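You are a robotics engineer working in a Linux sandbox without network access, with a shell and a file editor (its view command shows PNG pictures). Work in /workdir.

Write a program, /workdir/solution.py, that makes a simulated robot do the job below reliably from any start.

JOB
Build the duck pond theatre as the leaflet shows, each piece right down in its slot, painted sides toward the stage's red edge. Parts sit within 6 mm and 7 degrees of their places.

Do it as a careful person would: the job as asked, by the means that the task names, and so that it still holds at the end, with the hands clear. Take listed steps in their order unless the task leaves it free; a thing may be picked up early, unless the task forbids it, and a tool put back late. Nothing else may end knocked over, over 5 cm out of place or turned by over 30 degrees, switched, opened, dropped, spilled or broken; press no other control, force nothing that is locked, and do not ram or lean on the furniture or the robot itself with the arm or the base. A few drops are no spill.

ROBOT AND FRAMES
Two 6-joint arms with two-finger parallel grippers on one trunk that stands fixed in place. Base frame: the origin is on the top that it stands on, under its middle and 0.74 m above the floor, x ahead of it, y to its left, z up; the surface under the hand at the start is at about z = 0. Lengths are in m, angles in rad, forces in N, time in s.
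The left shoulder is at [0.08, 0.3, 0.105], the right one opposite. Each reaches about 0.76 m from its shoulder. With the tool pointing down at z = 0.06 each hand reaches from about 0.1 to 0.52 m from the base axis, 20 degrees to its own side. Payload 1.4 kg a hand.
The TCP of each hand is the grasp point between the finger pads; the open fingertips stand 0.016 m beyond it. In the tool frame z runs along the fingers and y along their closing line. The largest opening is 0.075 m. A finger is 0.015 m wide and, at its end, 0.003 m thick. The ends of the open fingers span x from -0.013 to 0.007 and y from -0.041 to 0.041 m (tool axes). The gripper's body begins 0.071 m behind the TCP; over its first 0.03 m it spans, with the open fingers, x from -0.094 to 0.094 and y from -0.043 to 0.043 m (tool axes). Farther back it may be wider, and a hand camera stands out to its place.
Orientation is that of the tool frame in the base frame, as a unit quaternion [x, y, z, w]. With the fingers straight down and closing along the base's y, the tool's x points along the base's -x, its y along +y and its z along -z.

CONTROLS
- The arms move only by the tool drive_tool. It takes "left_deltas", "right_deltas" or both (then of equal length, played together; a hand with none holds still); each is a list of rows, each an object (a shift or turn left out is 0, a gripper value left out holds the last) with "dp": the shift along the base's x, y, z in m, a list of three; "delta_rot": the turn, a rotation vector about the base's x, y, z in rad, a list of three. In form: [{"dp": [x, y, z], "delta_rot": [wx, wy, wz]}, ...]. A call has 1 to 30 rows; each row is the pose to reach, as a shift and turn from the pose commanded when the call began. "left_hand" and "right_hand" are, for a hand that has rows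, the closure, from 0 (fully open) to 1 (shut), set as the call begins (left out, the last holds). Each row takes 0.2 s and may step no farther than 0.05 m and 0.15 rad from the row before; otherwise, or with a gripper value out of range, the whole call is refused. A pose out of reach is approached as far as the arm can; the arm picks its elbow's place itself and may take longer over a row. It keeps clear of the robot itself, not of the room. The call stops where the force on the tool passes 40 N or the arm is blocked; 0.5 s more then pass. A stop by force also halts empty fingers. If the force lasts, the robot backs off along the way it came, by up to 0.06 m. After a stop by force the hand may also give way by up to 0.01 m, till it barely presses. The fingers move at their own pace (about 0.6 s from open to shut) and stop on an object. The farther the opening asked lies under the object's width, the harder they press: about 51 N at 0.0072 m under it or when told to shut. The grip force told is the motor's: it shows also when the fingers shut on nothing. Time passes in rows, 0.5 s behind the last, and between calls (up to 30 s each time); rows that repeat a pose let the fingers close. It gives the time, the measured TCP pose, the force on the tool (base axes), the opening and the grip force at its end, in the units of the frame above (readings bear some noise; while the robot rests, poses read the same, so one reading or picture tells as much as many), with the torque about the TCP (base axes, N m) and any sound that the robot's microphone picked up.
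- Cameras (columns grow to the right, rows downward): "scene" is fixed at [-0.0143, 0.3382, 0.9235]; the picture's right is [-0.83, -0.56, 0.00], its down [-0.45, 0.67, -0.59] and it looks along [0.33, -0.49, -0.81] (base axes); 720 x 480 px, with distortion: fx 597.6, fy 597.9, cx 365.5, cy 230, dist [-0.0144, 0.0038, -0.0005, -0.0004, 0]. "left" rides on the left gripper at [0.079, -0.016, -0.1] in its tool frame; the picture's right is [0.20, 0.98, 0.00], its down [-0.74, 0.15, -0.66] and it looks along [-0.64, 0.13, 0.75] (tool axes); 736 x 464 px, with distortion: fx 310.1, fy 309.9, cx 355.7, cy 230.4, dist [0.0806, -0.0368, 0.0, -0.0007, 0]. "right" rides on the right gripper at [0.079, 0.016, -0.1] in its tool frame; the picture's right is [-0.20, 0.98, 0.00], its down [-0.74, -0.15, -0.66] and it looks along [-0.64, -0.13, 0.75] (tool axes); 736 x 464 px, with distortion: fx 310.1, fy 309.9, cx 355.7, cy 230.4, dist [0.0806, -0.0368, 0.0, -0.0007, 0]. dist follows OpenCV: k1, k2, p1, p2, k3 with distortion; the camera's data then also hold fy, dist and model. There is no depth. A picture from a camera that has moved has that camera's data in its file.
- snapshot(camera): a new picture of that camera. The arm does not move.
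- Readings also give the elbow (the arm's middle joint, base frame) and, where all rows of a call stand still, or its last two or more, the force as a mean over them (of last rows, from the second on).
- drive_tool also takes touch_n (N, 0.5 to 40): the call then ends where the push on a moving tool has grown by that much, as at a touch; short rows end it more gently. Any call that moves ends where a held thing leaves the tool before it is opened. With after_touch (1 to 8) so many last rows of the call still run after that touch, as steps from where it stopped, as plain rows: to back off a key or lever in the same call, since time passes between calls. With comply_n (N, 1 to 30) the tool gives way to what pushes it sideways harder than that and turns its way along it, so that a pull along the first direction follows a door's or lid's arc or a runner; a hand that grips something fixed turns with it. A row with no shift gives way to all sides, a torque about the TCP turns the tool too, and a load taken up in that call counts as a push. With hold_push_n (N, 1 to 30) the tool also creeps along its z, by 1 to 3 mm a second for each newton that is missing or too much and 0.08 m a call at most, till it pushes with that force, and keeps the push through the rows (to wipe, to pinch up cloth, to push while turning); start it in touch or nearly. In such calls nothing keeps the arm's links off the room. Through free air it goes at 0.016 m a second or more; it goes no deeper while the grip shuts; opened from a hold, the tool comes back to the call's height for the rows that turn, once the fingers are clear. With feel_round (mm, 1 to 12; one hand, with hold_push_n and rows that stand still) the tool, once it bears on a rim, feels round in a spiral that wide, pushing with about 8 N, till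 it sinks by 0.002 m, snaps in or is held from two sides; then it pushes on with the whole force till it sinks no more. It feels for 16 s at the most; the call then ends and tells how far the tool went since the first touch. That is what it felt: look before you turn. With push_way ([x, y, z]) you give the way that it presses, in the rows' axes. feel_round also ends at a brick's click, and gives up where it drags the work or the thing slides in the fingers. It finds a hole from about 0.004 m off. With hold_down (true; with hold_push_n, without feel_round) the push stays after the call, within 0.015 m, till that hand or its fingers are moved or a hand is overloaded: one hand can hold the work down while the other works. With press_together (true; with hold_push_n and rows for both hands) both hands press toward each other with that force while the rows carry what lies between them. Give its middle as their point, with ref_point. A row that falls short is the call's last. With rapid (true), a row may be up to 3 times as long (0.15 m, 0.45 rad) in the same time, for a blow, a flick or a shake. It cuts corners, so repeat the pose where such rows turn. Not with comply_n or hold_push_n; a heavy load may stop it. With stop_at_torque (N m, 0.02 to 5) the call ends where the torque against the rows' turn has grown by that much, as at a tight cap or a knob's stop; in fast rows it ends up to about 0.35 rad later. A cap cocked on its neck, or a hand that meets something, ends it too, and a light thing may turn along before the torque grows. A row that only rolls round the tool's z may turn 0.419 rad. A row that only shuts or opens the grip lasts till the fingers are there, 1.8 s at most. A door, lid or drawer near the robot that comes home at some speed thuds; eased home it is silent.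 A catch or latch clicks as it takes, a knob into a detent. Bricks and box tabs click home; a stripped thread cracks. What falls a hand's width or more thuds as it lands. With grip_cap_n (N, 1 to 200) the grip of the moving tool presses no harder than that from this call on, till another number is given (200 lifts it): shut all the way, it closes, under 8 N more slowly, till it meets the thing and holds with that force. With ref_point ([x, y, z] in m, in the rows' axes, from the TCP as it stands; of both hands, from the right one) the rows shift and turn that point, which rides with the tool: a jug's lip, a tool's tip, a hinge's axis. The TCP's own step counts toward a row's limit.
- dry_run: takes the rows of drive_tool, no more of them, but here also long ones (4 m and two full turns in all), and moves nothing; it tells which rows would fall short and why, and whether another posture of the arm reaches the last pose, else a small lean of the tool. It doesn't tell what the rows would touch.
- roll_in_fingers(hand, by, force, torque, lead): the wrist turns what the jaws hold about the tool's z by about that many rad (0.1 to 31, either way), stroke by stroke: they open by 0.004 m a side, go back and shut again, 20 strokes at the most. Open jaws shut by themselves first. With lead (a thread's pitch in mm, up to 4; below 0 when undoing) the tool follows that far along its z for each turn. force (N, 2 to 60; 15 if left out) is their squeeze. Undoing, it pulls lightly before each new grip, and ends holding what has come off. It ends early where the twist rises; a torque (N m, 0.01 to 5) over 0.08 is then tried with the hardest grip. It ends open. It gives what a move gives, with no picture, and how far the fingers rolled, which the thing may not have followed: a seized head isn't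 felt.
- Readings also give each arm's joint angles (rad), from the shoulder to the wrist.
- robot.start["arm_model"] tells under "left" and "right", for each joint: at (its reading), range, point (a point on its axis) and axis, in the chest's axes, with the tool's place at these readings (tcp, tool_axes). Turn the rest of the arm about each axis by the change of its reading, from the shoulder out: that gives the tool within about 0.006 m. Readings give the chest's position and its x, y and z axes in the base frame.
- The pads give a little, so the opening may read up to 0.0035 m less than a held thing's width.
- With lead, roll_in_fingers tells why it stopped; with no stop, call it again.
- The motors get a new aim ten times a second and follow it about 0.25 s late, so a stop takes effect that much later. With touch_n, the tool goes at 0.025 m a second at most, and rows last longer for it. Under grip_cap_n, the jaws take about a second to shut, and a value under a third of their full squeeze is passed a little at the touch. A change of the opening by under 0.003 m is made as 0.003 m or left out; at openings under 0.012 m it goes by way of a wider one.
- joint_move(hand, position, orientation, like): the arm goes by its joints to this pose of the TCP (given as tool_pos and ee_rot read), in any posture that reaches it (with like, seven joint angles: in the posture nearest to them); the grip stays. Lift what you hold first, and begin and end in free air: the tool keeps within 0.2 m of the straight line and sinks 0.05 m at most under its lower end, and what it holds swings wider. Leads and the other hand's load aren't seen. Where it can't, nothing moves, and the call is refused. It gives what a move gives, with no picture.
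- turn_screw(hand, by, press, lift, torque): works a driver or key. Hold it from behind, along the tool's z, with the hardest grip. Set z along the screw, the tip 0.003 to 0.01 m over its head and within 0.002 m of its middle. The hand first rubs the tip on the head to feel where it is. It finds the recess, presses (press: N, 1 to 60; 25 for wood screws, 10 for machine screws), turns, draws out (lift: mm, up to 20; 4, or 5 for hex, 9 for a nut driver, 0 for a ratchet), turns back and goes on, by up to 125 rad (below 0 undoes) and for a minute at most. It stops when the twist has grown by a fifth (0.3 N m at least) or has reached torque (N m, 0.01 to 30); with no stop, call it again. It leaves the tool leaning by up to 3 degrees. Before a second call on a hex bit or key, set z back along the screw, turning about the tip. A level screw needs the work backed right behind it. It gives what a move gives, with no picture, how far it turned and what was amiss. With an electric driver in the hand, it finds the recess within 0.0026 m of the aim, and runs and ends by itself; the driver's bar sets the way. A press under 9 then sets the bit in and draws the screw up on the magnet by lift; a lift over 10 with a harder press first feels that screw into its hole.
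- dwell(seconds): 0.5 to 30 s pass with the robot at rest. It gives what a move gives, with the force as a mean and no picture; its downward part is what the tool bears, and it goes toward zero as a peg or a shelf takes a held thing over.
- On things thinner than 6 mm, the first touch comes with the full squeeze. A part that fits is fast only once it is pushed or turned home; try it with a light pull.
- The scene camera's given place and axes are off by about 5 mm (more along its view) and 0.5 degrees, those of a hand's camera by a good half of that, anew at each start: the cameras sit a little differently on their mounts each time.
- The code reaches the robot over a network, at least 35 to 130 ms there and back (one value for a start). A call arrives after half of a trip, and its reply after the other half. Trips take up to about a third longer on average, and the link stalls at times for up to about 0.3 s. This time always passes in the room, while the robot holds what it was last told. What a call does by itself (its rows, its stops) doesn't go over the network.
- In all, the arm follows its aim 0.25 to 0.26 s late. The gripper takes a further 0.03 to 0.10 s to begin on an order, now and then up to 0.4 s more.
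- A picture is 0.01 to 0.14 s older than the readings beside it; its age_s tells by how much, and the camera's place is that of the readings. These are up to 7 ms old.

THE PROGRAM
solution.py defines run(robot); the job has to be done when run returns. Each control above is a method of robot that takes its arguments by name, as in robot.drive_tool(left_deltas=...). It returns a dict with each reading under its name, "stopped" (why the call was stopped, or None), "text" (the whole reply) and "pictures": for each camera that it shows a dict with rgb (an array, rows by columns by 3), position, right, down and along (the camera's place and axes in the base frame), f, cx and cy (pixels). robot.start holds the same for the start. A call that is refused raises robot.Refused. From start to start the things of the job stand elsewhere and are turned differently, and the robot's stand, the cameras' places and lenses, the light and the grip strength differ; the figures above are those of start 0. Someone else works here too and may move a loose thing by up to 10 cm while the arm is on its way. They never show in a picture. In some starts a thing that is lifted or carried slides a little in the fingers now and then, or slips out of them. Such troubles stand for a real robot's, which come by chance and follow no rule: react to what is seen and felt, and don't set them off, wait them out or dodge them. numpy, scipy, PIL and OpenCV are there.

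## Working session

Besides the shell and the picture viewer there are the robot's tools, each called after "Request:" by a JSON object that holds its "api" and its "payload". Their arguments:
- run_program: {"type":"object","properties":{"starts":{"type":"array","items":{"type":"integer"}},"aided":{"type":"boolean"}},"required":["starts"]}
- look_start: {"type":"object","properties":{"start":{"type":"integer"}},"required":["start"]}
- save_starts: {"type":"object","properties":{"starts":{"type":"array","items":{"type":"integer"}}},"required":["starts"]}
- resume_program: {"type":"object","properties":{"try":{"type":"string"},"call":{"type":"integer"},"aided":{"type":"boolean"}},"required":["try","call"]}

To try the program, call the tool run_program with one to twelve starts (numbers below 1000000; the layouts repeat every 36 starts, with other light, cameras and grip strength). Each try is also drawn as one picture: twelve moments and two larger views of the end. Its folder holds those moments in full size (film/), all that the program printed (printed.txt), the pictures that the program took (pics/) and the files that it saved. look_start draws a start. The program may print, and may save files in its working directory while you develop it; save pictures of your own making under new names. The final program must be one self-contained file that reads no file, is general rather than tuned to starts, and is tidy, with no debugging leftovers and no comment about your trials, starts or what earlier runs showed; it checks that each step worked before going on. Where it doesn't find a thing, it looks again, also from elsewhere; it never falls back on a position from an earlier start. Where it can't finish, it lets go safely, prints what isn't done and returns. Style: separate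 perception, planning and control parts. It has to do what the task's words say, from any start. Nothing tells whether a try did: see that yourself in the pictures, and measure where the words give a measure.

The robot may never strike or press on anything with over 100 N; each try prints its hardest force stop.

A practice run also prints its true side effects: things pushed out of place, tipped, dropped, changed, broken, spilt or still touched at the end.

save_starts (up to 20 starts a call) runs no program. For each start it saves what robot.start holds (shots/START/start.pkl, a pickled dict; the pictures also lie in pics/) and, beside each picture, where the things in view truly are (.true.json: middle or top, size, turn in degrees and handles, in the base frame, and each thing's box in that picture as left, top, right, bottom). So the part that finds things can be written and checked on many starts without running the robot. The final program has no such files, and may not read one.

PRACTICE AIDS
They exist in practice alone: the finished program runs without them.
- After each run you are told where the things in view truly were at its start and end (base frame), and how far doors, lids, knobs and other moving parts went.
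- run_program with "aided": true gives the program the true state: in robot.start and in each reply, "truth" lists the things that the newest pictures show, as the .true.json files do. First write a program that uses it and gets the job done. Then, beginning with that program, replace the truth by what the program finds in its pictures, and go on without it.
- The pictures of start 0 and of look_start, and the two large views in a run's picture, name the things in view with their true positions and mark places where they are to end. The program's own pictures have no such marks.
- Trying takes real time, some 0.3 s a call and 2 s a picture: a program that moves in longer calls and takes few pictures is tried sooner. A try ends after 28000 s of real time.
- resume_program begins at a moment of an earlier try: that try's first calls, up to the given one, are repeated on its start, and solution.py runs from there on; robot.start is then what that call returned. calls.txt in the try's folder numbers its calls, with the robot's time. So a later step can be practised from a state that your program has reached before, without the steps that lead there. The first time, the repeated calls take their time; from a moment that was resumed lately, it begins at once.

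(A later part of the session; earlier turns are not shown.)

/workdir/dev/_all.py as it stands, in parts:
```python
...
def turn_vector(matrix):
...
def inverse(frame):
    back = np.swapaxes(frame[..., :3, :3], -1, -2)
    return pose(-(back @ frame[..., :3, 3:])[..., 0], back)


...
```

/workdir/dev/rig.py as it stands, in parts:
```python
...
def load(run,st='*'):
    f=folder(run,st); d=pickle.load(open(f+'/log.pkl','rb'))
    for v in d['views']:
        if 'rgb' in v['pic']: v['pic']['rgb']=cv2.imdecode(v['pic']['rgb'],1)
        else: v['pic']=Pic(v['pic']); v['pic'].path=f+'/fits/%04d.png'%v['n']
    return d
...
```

```bash
cd /workdir/runs; for s in 0 3 8 11; do echo "--- $s"; grep -E "==|Trying|FAILED|!!|plunged|pushed|sunk|left \[|grip|shut|grasp|jolted|lined|missed" 015_start$s/printed.txt | grep -v " look " | awk '/== .* hill/{exit} {print}' | cut -c1-150 | head -48; done
```

```text
--- 0
== [28] sky t=62 cpu=10
  [28] grasp sky left [ 0.  -0.8 -0.6] [  0.   0. 114.]
  [34] shut [ 0.3  1.  -1.9 -2.4  4.9  1.7] 0.0034
  [36] grip [-1.9  0.  -0.8  0.8  5.3 -0.5]
  [40] jolted sky
  [57] lined [ 0.1  0.9  0.1 10.3  9.1  0.1] 7 [-0.1  0.1 -1.   1.5  1.2  0. ]
  [58] plunged [0.1 1.7 6.8 0.2 1.7 4.8] 0
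  [61] sunk [ 0.1 -0.1  0.2  0.  -0.1  0. ] True
  [65] left [ 0.5 -0.3 -0.5  0.2 -0.3 -0.2] True
== [65] sun t=133 cpu=23
  [65] grasp sun right [ 0.   0.6 -0.8] [ 0.   0.  -0.3]
  [74] shut [-0.   0.7  0.8  7.8  0.   1.7] 0.0098
  [77] grip [ 1.  -0.  -0.2 -0.3  4.3  0.4]
  [87] lined [-0.7  0.1  1.4 -1.6 -3.6 -4.6] 1 [ 0.2  0.  -1.  -0.1  3.6 -0. ]
  [88] plunged [-4.3  0.4 17.9 -4.4  0.4 18. ] 0
  [94] lined [  0.2  -0.2  -0.8  -2.  -17.1   1.8] 2 [ 0.2  0.  -1.  -0.1  3.6 -0. ]
  [95] plunged [-0.9 -0.2 12.2 -0.9 -0.2 12.3] 0
  [96] pushed [ 1.3  0.7 12.2  1.3  0.7 12.2]
  [99] lined [ 0.3  0.2 -0.4  0.7 -8.4 -0.1] 0 [ 0.2  0.  -1.  -0.1  3.6 -0. ]
  [100] plunged [-0.2  0.2 12.1 -0.3  0.2 12.1] 1
  [101] pushed [-0.1  0.1 11.5 -0.2  0.1 11.5]
  [103] lined [ 0.3  0.1 -1.4 -0.3  1.   1.3] 0 [ 0.2  0.  -1.  -0.1  3.6 -0. ]
  [104] plunged [0.6 0.4 9.6 0.6 0.4 9.6] 0
  [105] pushed [-0.5  0.5  6.1 -0.5  0.5  6. ]
  [107] jolted sky
  [110] jolted sky
  [112] jolted sky
  [114] jolted sky
  [116] jolted sky
  [120] jolted sky
  [124] jolted sky
  [124] lined [  1.2   0.2   0.5   4.2  -0.8 -13.4] 8 [ 0.3  0.  -1.  -0.1  3.7  0. ]
  [125] plunged [1.7 0.3 2.8 1.4 0.3 2.7] 1
  [128] sunk [-0.5 -0.3  1.6 -0.6 -0.3  1.7] True
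  [131] jolted sky
  [131] jolted sky
  [132] jolted sky
  [132] jolted sun
  [132] left [-0.5 -0.3  1.6 -0.6 -0.3  1.7] False
--- 3
== [28] sky t=65 cpu=11
  [28] grasp sky left [ 0.  -0.8 -0.6] [  0.   0. 114.]
  [34] shut [ 0.5  0.7 -0.2 -3.3  4.4  4.2] 0.0033
  [36] grip [-0.  -0.2  0.   1.9  7.9 -1.7]
  [40] jolted sky
  [51] lined [-0.1  0.   1.9 13.9 -0.3 -5. ] 4 [-0.1  0.1 -1.   1.4  1.2  0. ]
  [52] plunged [ 0.   0.7  7.4 -0.4  0.8  4.8] 0
  [55] sunk [-1.  -0.6 -0.4 -0.8 -0.6 -0.5] True
  [59] left [-0.1 -0.6 -0.3 -0.3 -0.6 -0.2] True
== [59] sun t=126 cpu=23
  [59] grasp sun right [ 0.   0.6 -0.8] [ 0.   0.  -0.3]
  [67] shut [-0.2 -0.2  0.1 -0.3 -0.9  6.5] 0.01
  [69] grip [-0.7 -0.  -0.2  3.3 -3.7  1.9]
  [79] lined [ -0.1  -0.1   0.3   6.4  -8.  -11.7] 1 [ 0.2  0.  -1.  -0.1  3.5 -0. ]
  [80] plunged [-3.9 -0.4 17.7 -4.1 -0.4 17.6] 0
  [82] jolted sky
  [84] lined [  0.2   0.2  -0.    4.5 -25.9 -13.9] 1 [ 0.2  0.  -1.  -0.1  3.4 -0. ]
  [85] plunged [-0.6  0.5 12.8 -0.9  0.5 12.8] 0
  [86] pushed [ 1.   0.8 12.1  1.   0.8 12. ]
  [89] lined [ -0.1  -0.5   0.3  -5.4 -15.1   0.9] 0 [ 0.2  0.  -1.  -0.1  3.4 -0. ]
  [90] plunged [-0.5 -0.3 12.2 -0.5 -0.3 12.3] 1
  [91] pushed [ 0.6  0.2 10.2  0.6  0.2 10.1]
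  [95] lined [ 0.5  0.1 -1.6  5.   8.6 -3.2] 1 [ 0.2  0.  -1.  -0.1  3.4 -0. ]
  [96] plunged [-0.1  0.1  6.7 -0.1  0.1  6.6] 0
  [97] pushed [ 0.1 -0.1  5.6  0.1 -0.1  5.5]
  [99] jolted sky
  [102] jolted sky
  [104] jolted sky
  [106] lined [  0.3   0.4   0.2  -1.1 -20.  -10. ] 3 [ 0.2  0.  -1.  -0.1  3.5 -0. ]
  [107] plunged [-0.   0.7  9.8 -0.2  0.7  9.7] 1
  [108] pushed [ 2.8  0.6 10.   2.8  0.6  9.8]
  [113] jolted sky
  [113] lined [ 0.4 -0.3 -1.7  2.2 -6.  -2.5] 1 [ 0.2  0.  -1.  -0.   3.5 -0. ]
  [114] plunged [ 1.5 -0.2  2.9  1.5 -0.2  2.8] 2
  [117] sunk [-0.1 -0.3  0.6 -0.1 -0.3  0.6] True
  [120] jolted sky
  [120] jolted sky
  [121] jolted sky
  [121] jolted sky
  [121] stage missed
  [122] jolted sun
  [122] left [-0.1 -0.3  0.6 -0.1 -0.3  0.6] False
--- 8
== [28] sky t=62 cpu=10
  [28] grasp sky left [ 0.  -0.8 -0.6] [  0.   0. 114.]
  [38] shut [-0.   0.3 -1.8  0.9  7.4 -3.8] 0.0034
  [40] grip [-0.9  0.2 -0.5 -1.8  2.5  0.1]
  [54] lined [ 0.3 -0.   2.2 17.1  7.3 -3.8] 3 [-0.1  0.1 -1.   1.3  1.3  0. ]
  [55] plunged [-0.   1.  12.1 -0.3  1.   9.8] 0
  [56] pushed [0.7 0.7 2.8 0.6 0.7 2. ]
  [59] jolted sky
  [59] sunk [-0.4  0.3  0.2 -0.5  0.3 -0.1] True
  [63] left [ 0.   0.2 -0.3 -0.3  0.2  0. ] True
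== [63] sun t=140 cpu=23
  [63] grasp sun right [ 0.   0.6 -0.8] [ 0.   0.  -0.3]
  [72] shut [ 0.   0.7  0.8  4.8 -1.7  0.7] 0.0099
  [75] grip [ 1.1  0.   0.1 -0.   4.7  0. ]
  [82] jolted sky
  [85] jolted sky
  [87] lined [  0.3  -0.5  -0.2   4.5  -4.7 -17.1] 2 [ 0.2  0.  -1.  -0.1  3.  -0. ]
  [88] plunged [-3.9 -0.5 18.7 -4.2 -0.5 18.6] 0
  [94] lined [  0.2   0.2   0.2   7.5 -24.8 -23.4] 2 [ 0.2  0.  -1.  -0.1  3.  -0. ]
  [95] plunged [ 0.8  0.3 12.9  0.3  0.3 12.8] 0
  [96] pushed [ 1.1  0.5 12.3  1.1  0.5 12.2]
  [99] lined [ -0.2   0.2  -0.1  -1.2 -12.1  -1.7] 0 [ 0.2  0.  -1.  -0.1  3.  -0. ]
  [100] plunged [-1.3  0.4 12.  -1.4  0.4 12. ] 1
  [102] lined [  0.3   0.2  -0.7  -1.2 -25.5  -0.6] 0 [ 0.2  0.  -1.  -0.1  3.  -0. ]
  [103] plunged [-0.4  0.3  9.7 -0.4  0.3  9.7] 0
  [104] pushed [0.6 1.  6.5 0.6 1.  6.3]
  [106] jolted sky
  [109] jolted sky
  [123] jolted sky
  [123] lined [ 2.3  2.7  7.2 31.5  9.4  5.7] 8 [ 0.2 -0.  -1.  -0.1  3.  -0. ]
  [124] plunged [ 3.9  4.3 20.3  4.   4.3 19.4] 1
  [125] pushed [ 5.7  4.  20.1  5.6  4.  19.2]
  [127] jolted sky
  [134] jolted sky
  [138] jolted sky
  [144] jolted sky
  [144] lined [ 2.1  3.9  6.8 25.9 -8.8  3. ] 8 [ 0.2  0.  -1.  -0.1  3.  -0. ]
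  [145] plunged [ 5.5  6.7 20.2  5.6  6.7 19.3] 2
  [146] pushed [ 3.   6.3 19.6  3.   6.3 18.8]
  [148] jolted sky
  [149] jolted sky
  [155] jolted sun
  [161] jolted sky
  [165] lined [  0.7   1.9   7.1  14.  -13.9  -0.3] 8 [ 0.2  0.  -1.  -0.1  3.  -0. ]
  [166] plunged [ 1.6  5.7 20.2  1.7  5.7 19.5] 3
  [167] pushed [ 0.7  5.3 19.4  0.8  5.4 18.7]
  [169] jolted sky
  [170] jolted sun
--- 11
== [28] sky t=59 cpu=11
  [28] grasp sky right [ 0.   0.9 -0.3] [  0.   0. 125.]
  [39] shut [ 0.8  0.6  2.   8.7 -6.8  1. ] 0.0035
  [42] grip [ 1.8 -0.  -0.7  1.6  6.3  0.1]
  [53] lined [  0.2   0.2  -0.4 -17.4   6.4   4.4] 2 [-0.2 -0.  -1.  -0.4  2.8 -0. ]
  [54] plunged [-0.8  0.3  6.1 -0.3  0.3  8. ] 0
  [57] sunk [-0.3  0.1  0.1 -0.3  0.1  0.1] True
  [61] left [-0.2 -0.1  0.1 -0.4 -0.1  0.1] True
== [61] sun t=128 cpu=19
  [61] grasp sun right [ 0.   0.6 -0.8] [ 0.   0.  -0.3]
  [68] shut [ 0.6  0.3  1.5  4.5 -4.5  0.9] 0.0097
  [71] grip [ 1.2  0.   0.9 -0.   4.4  0. ]
  [81] lined [ -0.   -0.2   0.1  -0.6  -8.  -10.2] 1 [ 0.2  0.  -1.  -0.5  2.8 -0. ]
  [82] plunged [-4.3 -0.4 19.7 -4.5 -0.4 19.7] 0
  [83] pushed [-3.9 -0.4 16.6 -4.  -0.4 16.6]
  [87] lined [  0.3   0.4  -1.5  -0.9 -11.1  -5. ] 1 [ 0.2  0.  -1.  -0.5  2.8 -0. ]
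  [88] plunged [-1.1  0.1 12.1 -1.2  0.1 12.1] 0
  [89] pushed [-0.4  0.1 11.1 -0.5  0.1 11.1]
  [91] lined [ 0.4  0.3 -1.6  2.5 -3.9 -1.3] 0 [ 0.2  0.  -1.  -0.5  2.8 -0. ]
  [92] plunged [-1.   0.1  8.8 -1.   0.1  8.7] 0
  [93] pushed [0.3 0.7 5.8 0.3 0.7 5.6]
  [95] jolted sky
  [96] jolted sun
  [96] jolted sky
Trying again: the sun has moved in the fingers
  [103] jolted sky
  [103] jolted sky
  [103] stage missed
  [104] jolted sky
  [104] jolted sky
  [105] jolted sky
  [107] jolted sky
  [107] jolted sky
  [107] stage missed
  [108] jolted sky
  [108] jolted sky
  [109] jolted sun
  [109] stage missed
  [112] stage missed
  [115] stage missed
  [116] lined [  0.3  -0.2   1.   -1.  -21.2   5.5] 2 [ 0.2  0.  -1.  -0.6  2.8 -0. ]
  [117] plunged [-3.2  0.2 17.  -3.1  0.2 17. ] 0
  [118] jolted sky
  [118] stage missed
  [119] jolted sky
  [120] stage missed
  [121] jolted sky
  [123] jolted sky
```

View /workdir/runs/015_start3/film.png

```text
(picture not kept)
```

```bash
cd /workdir; cat dev/show.py dev/crop.py; sed -n '/\[95\] lined/,/\[122\] left/p' runs/015_start3/printed.txt | cut -c1-230 | head -70; python dev/show.py 15.3 3 94 98 99 104 115 116 119 120 121
```

```text
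import sys,glob,cv2,numpy as np
run,_,st=sys.argv[1].partition('.'); d=sorted(glob.glob('/workdir/runs/%03d_start%s'%(int(run),st or '*')))[0]; cols=int(sys.argv[2]); ims=[]
for n in sys.argv[3:]: ims.append(cv2.resize(cv2.imread(d+'/fits/%04d.jpg'%int(n)),(1472,928)))
while len(ims)%cols: ims.append(ims[0]*0)
im=np.vstack([np.hstack(ims[i:i+cols]) for i in range(0,len(ims),cols)]); f=min(1,1700/im.shape[1])
cv2.imwrite('/workdir/pics/a.png',cv2.resize(im,None,fx=f,fy=f,interpolation=cv2.INTER_AREA))
"""crop.py RUN.START piece N... : raw and overlay, zoomed on a piece"""
import sys; sys.path.insert(0,'/workdir/dev')
from rig import *
def crops(run,st,name,ns,sc=None):
    d=load(run,st); w=World(); out=[]
    for n in ns:
        v=[x for x in d['views'] if x['n']==n]; v=[x for x in v if name in x['targets']][-1:] or v[-1:]; v=v[0]
        view=View(v['pic']); view.pose=v['pose']; view.camera=v['camera']
        for k,p in w.pieces.items(): p.pose=v['pieces'][k]
        w.stage.pose=v['stage']; p=w.stage if name=='stage' else w.pieces[name]
        scene=[w.board,w.stage,*w.pieces.values()]
        for h in HANDS: scene+=finger_bodies(v['tools'][h],v['gaps'][h])
        e=Edges(view,p,scene,2.0); e.search(3); e.weigh(1.0)
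        px=view.project(e.points()); c=(px.min(0)+px.max(0))/2; r=max(np.ptp(px,axis=0).max()/2+8,20); s=420/(2*r)
        M=np.array([[s,0,210-s*c[0]],[0,s,210-s*c[1]]])
        im=np.clip(cv2.warpAffine(view.image,M,(420,420),flags=cv2.INTER_CUBIC),0,255).astype(np.uint8); ov=im.copy()
        for q,k in zip(px@M[:,:2].T+M[:,2],e.misses): cv2.circle(ov,tuple(np.round(q*16).astype(int)),22,(0,0,255) if k<1 else (255,0,0),-1,cv2.LINE_AA,4)
        im,ov=im[::-1,::-1].copy(),ov[::-1,::-1].copy(); cv2.putText(im,'%d %s x%.1f'%(n,v['camera'],s),(5,18),0,0.55,(255,0,255),2)
        out.append(np.vstack([im,ov]))
    return out
if __name__=='__main__':
    run,_,st=sys.argv[1].partition('.'); save('a',grid(crops(int(run),st or '*',sys.argv[2],map(int,sys.argv[3:])),min(4,len(sys.argv)-3)))
  [95] lined [ 0.5  0.1 -1.6  5.   8.6 -3.2] 1 [ 0.2  0.  -1.  -0.1  3.4 -0. ]
  [96] plunged [-0.1  0.1  6.7 -0.1  0.1  6.6] 0
  [97] pushed [ 0.1 -0.1  5.6  0.1 -0.1  5.5]
  [98] settle [-1.3 -0.4 -1.3 -3.6 25.3  5.1] 5.28>1.99 [  3.3 -31.9   0.    0.    6.   -7.6]
    look 99 left b:405/0.99 stage:898/0.94 sun:94/0.86 sky:244/0.29 [-0.2 0. -0.  0.2 0.4 -0.3] [ 0. -0.1 0.  0.1 0.3 -0.6] [ 0.  0.6 -0.2 -0.6 -0.6 0.8] [-0.1 -0.2 -0.  0.1 -9.7 1.9]
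    look 99 left b:403/0.99 stage:903/0.96 sun:95/0.85 sky:244/0.95 J:sky [-0.1 0. -0.1 0.3 0.5 -0.3] [ 0. -0.1 0.  0.1 -0.1 -0.6] [ 0.  0.6 -0.2 -0.5 -0.6 0.9] [ -0.1  0.1  6.7 -4.3 -20.3 -3.4]
    look 99 left b:405/0.99 stage:898/0.94 sun:94/0.86 sky:244/0.30 J:sun [-0.1 0. -0.1 0.2 0.4 -0.3] [ 0. -0.1 0.  0.1 0.3 -0.5] [ 0.1 0.6 -0.2 -0.7 -0.7 0.7] [-0.1 -0.2 -0.  0.1 -9.9 1.8]
  [99] jolted sky
    look 100 right b:281/0.88 stage:429/0.91 sun:55/0.62 sky:183/0.93 [-0.2 0.4 -0.2 0.7 2.6 1.4] [-0.1 0.  0.1 0.6 0.  0.7] [-0.5 0.1 0.1 1.2 2.5 1.7] [-0. -0.1 -0.1 2.  0.7 5. ]
    look 100 right b:281/0.88 stage:429/0.92 sun:51/0.64 sky:183/0.94 J:sun [-0.2 0.4 -0.2 0.7 2.6 1.4] [-0.1 0.  0.1 0.6 0.  0.7] [-0.4 0.6 -0.1 -0.6 2.7 1.8] [-0. -0.1 -0.1 2.  0.7 5. ]
    look 100 right b:281/0.88 stage:429/0.92 sun:50/0.60 sky:183/0.94 J:sun [-0.2 0.4 -0.2 0.7 2.6 1.4] [-0.1 0.  0.1 0.6 -0.  0.7] [-0.4 0.7 -0.1 -0.5 2.7 1.9] [-0. -0.1 -0.1 2.  0.7 5. ]
    look 100 right b:281/0.88 stage:429/0.91 sun:55/0.62 sky:183/0.93 [-0.2 0.4 -0.2 0.7 2.6 1.4] [-0.1 0.  0.1 0.6 0.  0.7] [-0.5 0.1 0.1 1.2 2.5 1.7] [-0. -0.1 -0.1 2.  0.7 5. ]
  [101] settle [ -0.7   0.2   0.3  -3.  -17.3  14.1] 1.85>0.73 [  0.  -24.3   0.    0.    0.   -5. ]
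    look 102 right b:266/0.92 stage:409/0.88 sun:56/0.58 sky:189/0.19 [ 0. -0.2 0.1 -0.1 -1.2 -0.4] [-0.1 0.  0.1 0.6 -0.1 1. ] [ 0.1 -0.1 0.  0.2 -0.6 0.2] [ 0.1 -0. -0.  0.2 0.9 1.3]
    look 102 right b:265/0.92 stage:411/0.91 sun:52/0.61 sky:221/0.65 J:sky [ 0. -0.1 0. -0.1 -1.1 -0.3] [-0.  0.  0.1 0.7 0.  1.1] [ 0.1 -0. -0.  0.2 -0.6 0.2] [ 1.8 -0.6  6.2 35.1 -34.4 19.5]
    look 102 right b:265/0.92 stage:410/0.91 sun:54/0.59 sky:219/0.72 J:sky [ 0.1 -0.1 0. -0.1 -1.2 -0.2] [-0.  0.  0.1 0.7 -0.  1. ] [ 0.2 -0.  0.  0.2 -0.8 0.3] [ 3.1 -1.7  3.8  6.4 -46.6 25.3]
    look 102 right b:266/0.92 stage:409/0.88 sun:56/0.56 sky:189/0.20 J:sun [ 0. -0.1 0.1 -0.1 -1.2 -0.4] [-0.  0.  0.1 0.6 -0.1 1. ] [ 0.2 0.1 -0.  0.9 -0.7 0.3] [ 0.1 -0. -0.  0.2 0.9 1.3]
    look 102 right b:266/0.91 stage:409/0.88 sun:56/0.56 sky:189/0.20 J:sun [ 0. -0.1 0.1 -0.1 -1.2 -0.4] [-0.  0.  0.1 0.6 -0.1 1. ] [ 0.1 0.1 -0.  1.9 -0.7 0.5] [ 0.1 -0. -0.  0.2 0.9 1.3]
  [102] jolted sky
  [103] settle [  1.1   0.3   1.1  -2.3 -28.4  -1.4] 2.56>1.49 [ -9.2 -10.5   0.    4.1   0.   11.5]
    look 104 right b:265/0.88 stage:395/0.92 sun:59/0.60 sky:220/0.71 [-0. -0.4 -0.1 -0.5 -1. -1.3] [0. 0.1 0.1 0.8 0. 0.8] [ 0.2 -0.3 -0.1 -0.2 -0.1 -1. ] [ 0.1 -0.3 0.1 0.9 3.1 -0.7]
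    look 104 right b:264/0.88 stage:395/0.92 sun:61/0.60 sky:220/0.71 J:sun [-0. -0.4 -0.1 -0.5 -1. -1.3] [0. 0.1 0.1 0.8 0. 0.8] [ 0.2 -1.1 0.1 10.2 -0.1 0.4] [ 0. -0.3 0.1 0.8 3.2 -0.7]
    look 104 right b:264/0.88 stage:395/0.92 sun:60/0.61 sky:220/0.71 J:sun [-0. -0.4 -0.1 -0.5 -1. -1.3] [0. 0.1 0.1 0.8 0. 0.8] [ 0.2 -1.3 0.2 12.4 -0.  0.6] [ 0. -0.3 0.1 0.8 3.2 -0.7]
    look 104 right b:256/0.92 stage:395/0.91 sun:59/0.60 sky:219/0.77 J:sky [ 0.1 -0.4 -0.1 -0.4 -0.7 -1.3] [0. 0.1 0.1 0.8 0. 0.7] [ 0.3 -0.4 -0.1 -0.2 -0.3 -0.9] [-0. -0.7 0.1 -7.4 7.2 -2.4]
  [104] jolted sky
  [105] settle [ -0.2   0.4   0.2  -1.4 -19.4 -10.4] 0.98>0.45 [ 1.3  0.   0.   0.   0.  15.1]
    look 106 right b:244/0.93 stage:388/0.90 sun:53/0.61 sky:216/0.81 [ 0.2 -0.1 0.  0.8 0.1 0.8] [ 0.  0.  0.  0.4 -0.1 0.5] [ 0. -0.  0.  0.3 -0.7 0.7] [-0.1 -0.4 -0. -3.1 -3.5 -2.4]
    look 106 right b:244/0.93 stage:388/0.89 sun:53/0.65 sky:216/0.81 J:sun [ 0.2 -0.1 0.  0.8 0.1 0.7] [ 0.  0.  0.  0.4 -0.1 0.5] [ 0. -0.5 0.2 7.8 -0.6 1.5] [-0.1 -0.4 -0. -3.1 -3.5 -2.4]
    look 106 right b:244/0.93 stage:388/0.89 sun:53/0.61 sky:216/0.81 J:sun [ 0.2 -0.1 0.  0.8 0.1 0.7] [ 0.  0.  0.  0.4 -0.1 0.5] [ 0. -0.6 0.3 8.7 -0.5 1.6] [-0.1 -0.4 -0. -3.1 -3.5 -2.4]
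    look 106 right b:245/0.92 stage:388/0.91 sun:53/0.61 sky:214/0.82 J:sky [ 0.  0.  0.  0.7 -0.1 0.6] [ 0.  0.  0.  0.5 -0.1 0.6] [-0.  0.1 0.  0.4 -0.2 0.8] [-0.4 -1.1 2.4 2.9 -6.4 -2.7]
  [106] lined [  0.3   0.4   0.2  -1.1 -20.  -10. ] 3 [ 0.2  0.  -1.  -0.1  3.5 -0. ]
  [107] plunged [-0.   0.7  9.8 -0.2  0.7  9.7] 1
  [108] pushed [ 2.8  0.6 10.   2.8  0.6  9.8]
  [109] settle [ 0.6  0.1 -0.1 -0.8  5.7  7. ] 5.31>0.76 [  4.2 -29.4  12.4   0.   11.9  -4.9]
    look 110 left b:405/0.98 stage:980/0.94 sun:104/0.87 sky:339/0.83 [-0.1 0. -0.1 0.5 -0.1 0. ] [ 0. -0. -0.1 0.2 -0.1 -1.6] [ 0.1 -0.5 0.  2. -1.2 0.8] [ 0.3 -0.8 2.4 8.5 3.3 -0.7]
    look 110 left b:406/0.99 stage:990/0.93 sun:104/0.88 sky:337/0.78 J:sky [-0.1 0.  0.  0.3 -0.3 0.1] [ 0. -0.1 0.  0.1 0. -1.5] [ 0.1 -0.5 0.1 1.9 -0.8 0.6] [ 0.5 -0.8 2.5 6. -2. -1.8]
    look 110 left b:404/0.98 stage:980/0.94 sun:103/0.87 sky:338/0.83 J:sun [-0.1 0. -0.1 0.5 -0.1 0. ] [ 0. -0. -0.1 0.2 -0.1 -1.6] [ 0.1 -0.5 -0.  3.6 -1.3 1.1] [ 0.3 -0.8 2.4 8.5 3.2 -0.7]
    look 111 right b:258/0.93 stage:387/0.91 sun:58/0.63 sky:213/0.82 [ 0. -0. -0.4 1.2 1.5 -0.5] [-0.1 0.  0.1 0.6 -0.1 1.3] [ 0.  0. -0.  0.6 1. -0.3] [-0.  0.  0.1 -0.5 -3.7 2.3]
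    look 111 right b:258/0.93 stage:387/0.91 sun:58/0.64 sky:213/0.82 J:sun [ 0.1 -0. -0.4 1.2 1.4 -0.5] [-0.1 0.  0.1 0.6 -0.1 1.3] [ 0.  0.3 -0.  4.2 1.  0.1] [-0.  0.  0.1 -0.5 -3.7 2.4]
    look 111 right b:258/0.93 stage:387/0.91 sun:58/0.63 sky:213/0.82 J:sun [ 0.1 -0. -0.4 1.2 1.4 -0.5] [-0.1 0.  0.1 0.6 -0.1 1.3] [ 0.  0.3 -0.  4.1 1.  0.1] [-0.  0.  0.1 -0.5 -3.7 2.4]
    look 111 right b:261/0.93 stage:387/0.91 sun:57/0.67 sky:214/0.80 J:sky [ 0.  0. -0.4 1.1 0.9 -0. ] [-0.1 0.  0.1 0.6 -0.1 1.3] [-0.  0.  0.  0.3 0.4 0.2] [ 0.1 -0.5 0.5 -1.2 -7.7 4.4]
  [112] settle [ 0.9 -0.8 -1.2  1.7 -6.5 -2.9] 1.36>0.97 [-5.3 -3.5  0.   0.   0.   5.2]
    look 113 right b:250/0.91 stage:385/0.91 sun:58/0.57 sky:221/0.80 [-0.1 0. -0.2 0.4 0.5 0.4] [ 0.  0.  0.1 0.6 -0.1 1. ] [-0.1 0.1 -0.1 0.6 1.  0.1] [ 0.2 -0.  0. -0.2 1.5 2.2]
    look 113 right b:250/0.91 stage:385/0.91 sun:58/0.59 sky:221/0.80 J:sun [-0.1 0. -0.2 0.4 0.5 0.4] [ 0.  0.  0.1 0.6 -0.1 1. ] [-0.1 0.2 -0.1 5.7 0.9 0.7] [ 0.2 -0.  0. -0.2 1.5 2.2]
    look 113 right b:250/0.91 stage:385/0.91 sun:58/0.57 sky:221/0.80 J:sun [-0.1 0. -0.2 0.4 0.5 0.4] [ 0.  0.  0.1 0.6 -0.1 1. ] [-0.1 0.1 -0.1 6.6 0.9 0.7] [ 0.2 -0.  0. -0.2 1.5 2.2]
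    look 113 right b:249/0.92 stage:385/0.92 sun:57/0.63 sky:218/0.80 J:sky [ 0.  0. -0.1 0.2 0.5 0.9] [-0.  0.  0.1 0.6 -0.1 0.7] [-0.  0.1 -0.1 0.3 0.5 0.8] [ 0.2 -0.4 0.5 0.6 0.7 2.9]
  [113] jolted sky
  [113] lined [ 0.4 -0.3 -1.7  2.2 -6.  -2.5] 1 [ 0.2  0.  -1.  -0.   3.5 -0. ]
  [114] plunged [ 1.5 -0.2  2.9  1.5 -0.2  2.8] 2
    look 116 left b:402/0.99 stage:999/0.94 sun:101/0.91 sky:339/0.79 [-0.1 0.  0. -0.4 0.7 -0. ] [-0.1 -0.1 -0.  0.2 -0.1 -1. ] [ 0.2 0.3 0.1 -1.7 -2.3 3. ] [ 0.2 0.3 -0.3 -2.6 8.5 -6.5]
    look 116 left b:402/0.99 stage:1000/0.94 sun:101/0.90 sky:337/0.79 J:sky [-0.1 0. -0. -0.4 0.7 -0. ] [-0.1 -0.1 -0.  0.2 -0.1 -1. ] [ 0.2 0.3 0.1 -1.6 -2.3 3.1] [ 0.2 0.3 -0.3 -3.2 7.7 -7.3]
    look 117 right b:276/0.92 stage:428/0.91 sun:56/0.50 sky:228/0.77 [ 0.  0.1 0.1 -0.3 -0.3 0.8] [-0.  0.  0.1 0.7 0.1 1.1] [-0.1 0. -0.  1.2 1.3 2.6] [ 0. -0.1 -0.1 0.9 -1.2 2.9]
    look 117 right b:276/0.93 stage:428/0.91 sun:55/0.50 sky:229/0.77 J:sun [ 0.1 0.1 0. -0.3 -0.3 0.8] [-0.  0.  0.1 0.7 0.1 1.1] [-0.1 0.1 -0.1 8.2 0.  3. ] [ 0. -0.1 -0.1 1. -1.1 2.9]
    look 117 right b:276/0.93 stage:428/0.91 sun:55/0.49 sky:229/0.77 J:sun [ 0.1 0.1 0. -0.3 -0.3 0.8] [-0.  0.  0.1 0.7 0.1 1.1] [-0.1 -0.1 0. 14.  0.1 3.4] [ 0. -0.1 -0.1 1. -1.1 2.9]
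    look 117 right b:276/0.93 stage:429/0.91 sun:57/0.51 sky:229/0.77 J:sky [ 0.1 0.1 0. -0.2 -0.5 1. ] [-0.  0.  0.1 0.7 0.1 1. ] [-0.1 0. -0.  1.4 1.8 3. ] [ 0.1 -0.6 -0.1 -0.2 -2.6 3.6]
    look 117 right b:276/0.92 stage:428/0.91 sky:228/0.78 [ 0.1 0.1 0. -0.3 -0.3 0.8] [-0.  0.  0.1 0.7 0.1 1.1] [ 0. -0.1 -0.1 1. -1.2 3. ]
    look 117 right b:275/0.93 stage:427/0.90 sky:226/0.78 J:sky [ 0.1 0.1 -0. -0.1 -0.5 1.1] [0. 0. 0.1 0.7 0.1 1. ] [ 0.1 -0.6 -0.2 -0.9 -2.7 3.8]
  [117] sunk [-0.1 -0.3  0.6 -0.1 -0.3  0.6] True
    look 120 left b:408/0.96 stage:938/0.95 sun:156/0.10 sky:328/0.20 [-0.1 -0. -0. -0.4 0.7 -0. ] [-0.  0.  0.  0.2 0. -0.8] [-0.2 -1.4 -0.3 -5.7 -1.4 -0.7] [ -0.3 -0.1 -0.2  3.2  3.5 -24.8]
    look 120 left b:407/0.97 stage:938/0.95 sun:157/0.07 sky:327/0.19 J:sun [-0.1 -0. -0. -0.4 0.7 -0. ] [-0.  0.  0.  0.2 0. -0.8] [ -0.1 -0.8  0.1 -31.4  3.7 -0.5] [ -0.3 -0.1 -0.2  3.2  3.3 -25.1]
    look 120 left b:407/0.96 stage:939/0.95 sun:152/0.09 sky:333/0.19 J:sun [-0.1 -0. -0. -0.4 0.7 -0. ] [ 0.  0.  0.  0.2 0. -0.7] [ 0.3 0. -7.2 32.2 7.6 0.4] [ -0.3 -0.1 -0.2  3.2  3.2 -24.3]
    look 120 left b:407/0.96 stage:930/0.95 sun:144/0.12 sky:240/0.43 J:sky [-0.1 -0. -0. -0.4 0.7 -0.1] [-0.  0. -0.  0.2 0.1 -0.7] [-0.2 -1.4 -0.2 -4.3 -3.3 -0.1] [ -0.1 -0.1 -4.1 -2.6 -14.7  0.9]
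    look 120 left b:406/0.97 stage:914/0.96 sun:154/0.12 sky:300/0.43 J:sky [-0.1 -0. -0. -0.4 0.8 -0.1] [ 0.  0. -0.  0.2 -0.1 -0.7] [-0.2 -1.4 -0.3 -6.5 -1.4 -0.1] [ -0.1 -0.7 -4. -23.4 -30.3 -19.1]
  [120] jolted sky
    look 120 left b:407/0.96 stage:940/0.95 sky:329/0.18 [-0.1 -0. -0. -0.4 0.7 -0. ] [-0.  0.  0.  0.2 0. -0.8] [ -0.3 -0.1 -0.2  3.2  2.5 -23.5]
    look 120 left b:407/0.96 stage:930/0.95 sky:237/0.43 J:sky [-0.1 -0. -0. -0.4 0.7 -0. ] [-0.  0. -0.  0.2 0.1 -0.7] [-0.1 -0.1 -4.1 -2.2 -6.8 1.3]
    look 120 left b:407/0.96 stage:930/0.95 sky:273/0.38 J:sky [-0.1 -0. -0. -0.4 0.7 -0. ] [-0.  0. -0.  0.2 0.1 -0.7] [ -0.4 -0.  -3.7 -3. -25.6  0.2]
  [120] jolted sky
    look 120 left b:407/0.96 stage:996/0.90 [-0.1 -0. -0. -0.4 0.7 -0. ] [ 0.  0. -0.  0.3 -0. -0.7]
    look 121 right b:269/0.55 stage:139/0.42 sun:162/0.18 sky:152/0.05 [-0.2 0.1 0.  0.9 1.2 -0.9] [-0. -0. -0.  0. -0.1 0.9] [0.2 0.3 3.1 5.7 7.5 7.2] [ 0. -0.1 -0. -0.1 6.7 7.4][ WARN:0@0.012] global loadsave.cpp:275 findDecoder imread_('/workdir/runs/015_start3/fits/0094.jpg'): can't open/read file: check file path/integrity
Traceback (most recent call last):
  File "/workdir/dev/show.py", line 3, in <module>
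    for n in sys.argv[3:]: ims.append(cv2.resize(cv2.imread(d+'/fits/%04d.jpg'%int(n)),(1472,928)))
                                      ~~~~~~~~~~^^^^^^^^^^^^^^^^^^^^^^^^^^^^^^^^^^^^^^^^^^^^^^^^^^
cv2.error: OpenCV(4.12.0) /io/opencv/modules/imgproc/src/resize.cpp:4208: error: (-215:Assertion failed) !ssize.empty() in function 'resize'
```

```bash
cd /workdir; cat dev/t10.py; cat > dev/t30.py <<'EOF'
from rig import *
for st in (0,1,2,3,7,8,11):
    d=load(15,st); last=None; out=[]
    for v in d['views']:
        if v['n']!=last and v['carriers'].get('sky')=='stage' and v['n']<135 and 'sky' in v['targets']:
            last=v['n']; s=inverse(v['stage'])@v['pieces']['sky']; u=inverse(v['stage'])@v['pieces']['sun']
            out.append('%d%s:%.0f/%.0f/%.0f'%(v['n'],v['camera'][0],turn_vector(s)[1]*1000,turn_vector(u)[1]*1000,u[2,3]*1000-161))
    print(st,' '.join(out))
EOF
cd dev; python t30.py
```

```text
from lib import *
def world_at(x,y):
    s=start(0); w=World(); reads(w.belief,s); w.belief.reset('board',np.zeros((6,6)),pose([x,y,0])); w.update(); return w
def desc(g):
    z=g.tool[:3,2]; p=carry(g.tool,PAD.mean(0))*1000
    return '%s%+d t%+4.0f (%4.0f,%4.0f)'%(g.hand[0],round(g.tool[0,1]),np.degrees(np.arctan2(z[1],-z[2])),p[1],p[2])
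rng=np.random.default_rng(0)
def chain(w,p):
    out=[]; t=time.time()
    for k in range(4):
        if k and can_set_in(w,p): break
        g=choose_grasp(w,p,rng)
        if g is None: out.append('NONE'); break
        out.append(desc(g)); w.belief.reset(p.name,w.IN_SLOT,inverse(g.tool),g.hand); w.belief.gaps[g.hand]=g.width
    return ' > '.join(out)+' %.0fs'%(time.time()-t)
if __name__=='__main__':
  for xy in [(.277,-.16),(.277,-.21),(.327,-.16),(.327,-.11),(.277,-.06)]:
    w=world_at(*xy); print(xy)
    for n,p in w.pieces.items():
        print('   %-9s'%n[:9],chain(w,p),flush=True)
        w.belief.reset(n,w.IN_SLOT,p.part.seat,'stage'); w.update()
0 64l:-0/0/-102 65r:0/0/-102 81l:2/-190/46 82r:1/-183/46 84l:6/-183/28 85r:2/-182/28 87r:2/-175/29 89l:6/-137/18 90r:4/-137/18 92r:3/-144/19 94r:2/-151/19 98l:6/-143/20 99r:3/-143/20 102l:19/-95/11 103r:18/-96/11 107l:6/-82/13 108r:-8/-82/14 110r:-7/-109/21 112r:-41/-108/21 114r:-40/-114/23 116r:-51/-110/24 118r:-63/-115/26 120r:-62/-106/26 122r:-84/-103/26 124r:-84/-99/26 127l:-79/-55/14 128r:-82/-57/14 131l:-86/-58/14 132r:-84/-60/16
1 61l:-0/0/-102 62r:-1/0/-102 78l:-1/-185/47 79r:-1/-180/47 81l:-0/-189/29 82r:-1/-187/29 84r:-1/-174/28 86l:-0/-128/15 87r:-1/-128/15 89r:-2/-153/20 91r:-2/-147/20 94l:11/-92/11 95r:11/-92/11 99l:9/-98/15 100r:8/-98/15 102r:2/-80/12 104r:2/-94/14 106r:1/-88/14 109l:6/-44/0 110r:6/-42/0 113l:-1/-12/-0 114r:-0/-5/-0
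2 69l:-60/-0/-102 70r:-60/0/-102 87l:-62/-182/49 88r:-62/-179/49 90l:-62/-188/30 91r:-63/-188/30 93r:-63/-171/27 95l:-62/-129/16 96r:-64/-130/16 98r:-60/-151/21 100l:-55/-109/9 101r:-56/-110/9 103r:-60/-117/13 106l:-62/-45/0 107r:-64/-46/0 110l:-62/-64/-0 111r:-62/-67/0
3 58l:0/0/-102 59r:-2/0/-102 73l:-2/-192/46 74r:-2/-183/46 76l:-4/-186/28 77r:-3/-184/28 79r:-3/-179/28 81l:-5/-142/17 82r:-3/-142/17 84r:-3/-159/20 88l:-4/-147/21 89r:-3/-148/21 92l:3/-85/10 93r:5/-83/10 95r:4/-87/11 99l:-6/-86/12 100r:-15/-83/12 102r:-14/-113/20 104r:-59/-124/24 106r:-58/-116/24 110l:-54/-105/24 111r:-57/-104/24 113r:-55/-101/24 116l:-48/-44/13 117r:-49/-43/13 120l:-45/-46/13 121r:-42/-37/16 122r:-32/-45/16
7 67l:1/0/-102 68r:-0/-0/-102 84l:0/-192/48 85r:-0/-192/48 87l:-0/-183/27 88r:-1/-184/27 92l:13/-186/29 93r:44/-185/29 95r:43/-196/27 97r:43/-197/28 101l:56/-183/28 102r:62/-182/29 104r:61/-192/28 106l:64/-157/18 107r:61/-157/18 109r:61/-164/20 111r:61/-164/20 113r:61/-171/22 117l:62/-130/23 118r:61/-131/23 122l:63/-131/23 123r:61/-131/23 125r:62/-126/21 129l:28/-148/24 130r:3/-149/24 132r:4/-148/24 134r:3/-136/24
8 62l:-0/0/-102 63r:-1/-0/-102 79l:-2/-190/47 80r:-0/-186/48 82l:-2/-191/30 83r:4/-189/30 85r:3/-170/26 87r:2/-173/27 89l:9/-147/19 90r:6/-148/19 92r:6/-162/20 94r:4/-156/20 98l:2/-143/20 99r:2/-143/20 101l:4/-117/12 102r:5/-119/12 106l:3/-122/20 107r:12/-122/20 109r:5/-113/20 111r:9/-112/20 113r:5/-105/20 115r:12/-102/20 117r:6/-98/20 119r:9/-101/20 121r:13/-85/20 123r:6/-84/20 127l:14/-124/20 128r:5/-123/20 130r:3/-119/20 132r:6/-106/20 134r:1/-99/20
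11 60l:0/0/-102 61r:1/-0/-102 75l:-0/-193/47 76r:-1/-191/47 78l:0/-187/30 79r:-1/-188/30 81r:-1/-175/27 84l:-1/-125/16 85r:-2/-127/16 87r:-2/-140/19 90l:7/-95/11 91r:5/-96/11 95l:7/-101/13 96r:-89/-102/13 103l:-90/-194/67 104l:-90/-193/67 105r:-87/-192/68 107l:-81/-186/49 108l:-77/-186/48 109r:-91/-185/49 110r:-80/-185/49 112r:-85/-183/49 113r:-82/-183/49 115r:-78/-189/49 116r:-78/-189/49 118l:-76/-156/37 119l:-86/-156/38 120r:-102/-156/38 121r:-93/-157/38 123r:-85/-164/42 124r:-84/-163/42 126r:-85/-160/41 127r:-84/-160/41 129r:-95/-161/42 130r:-76/-161/42 132r:-89/-160/41 133r:-87/-160/41
```

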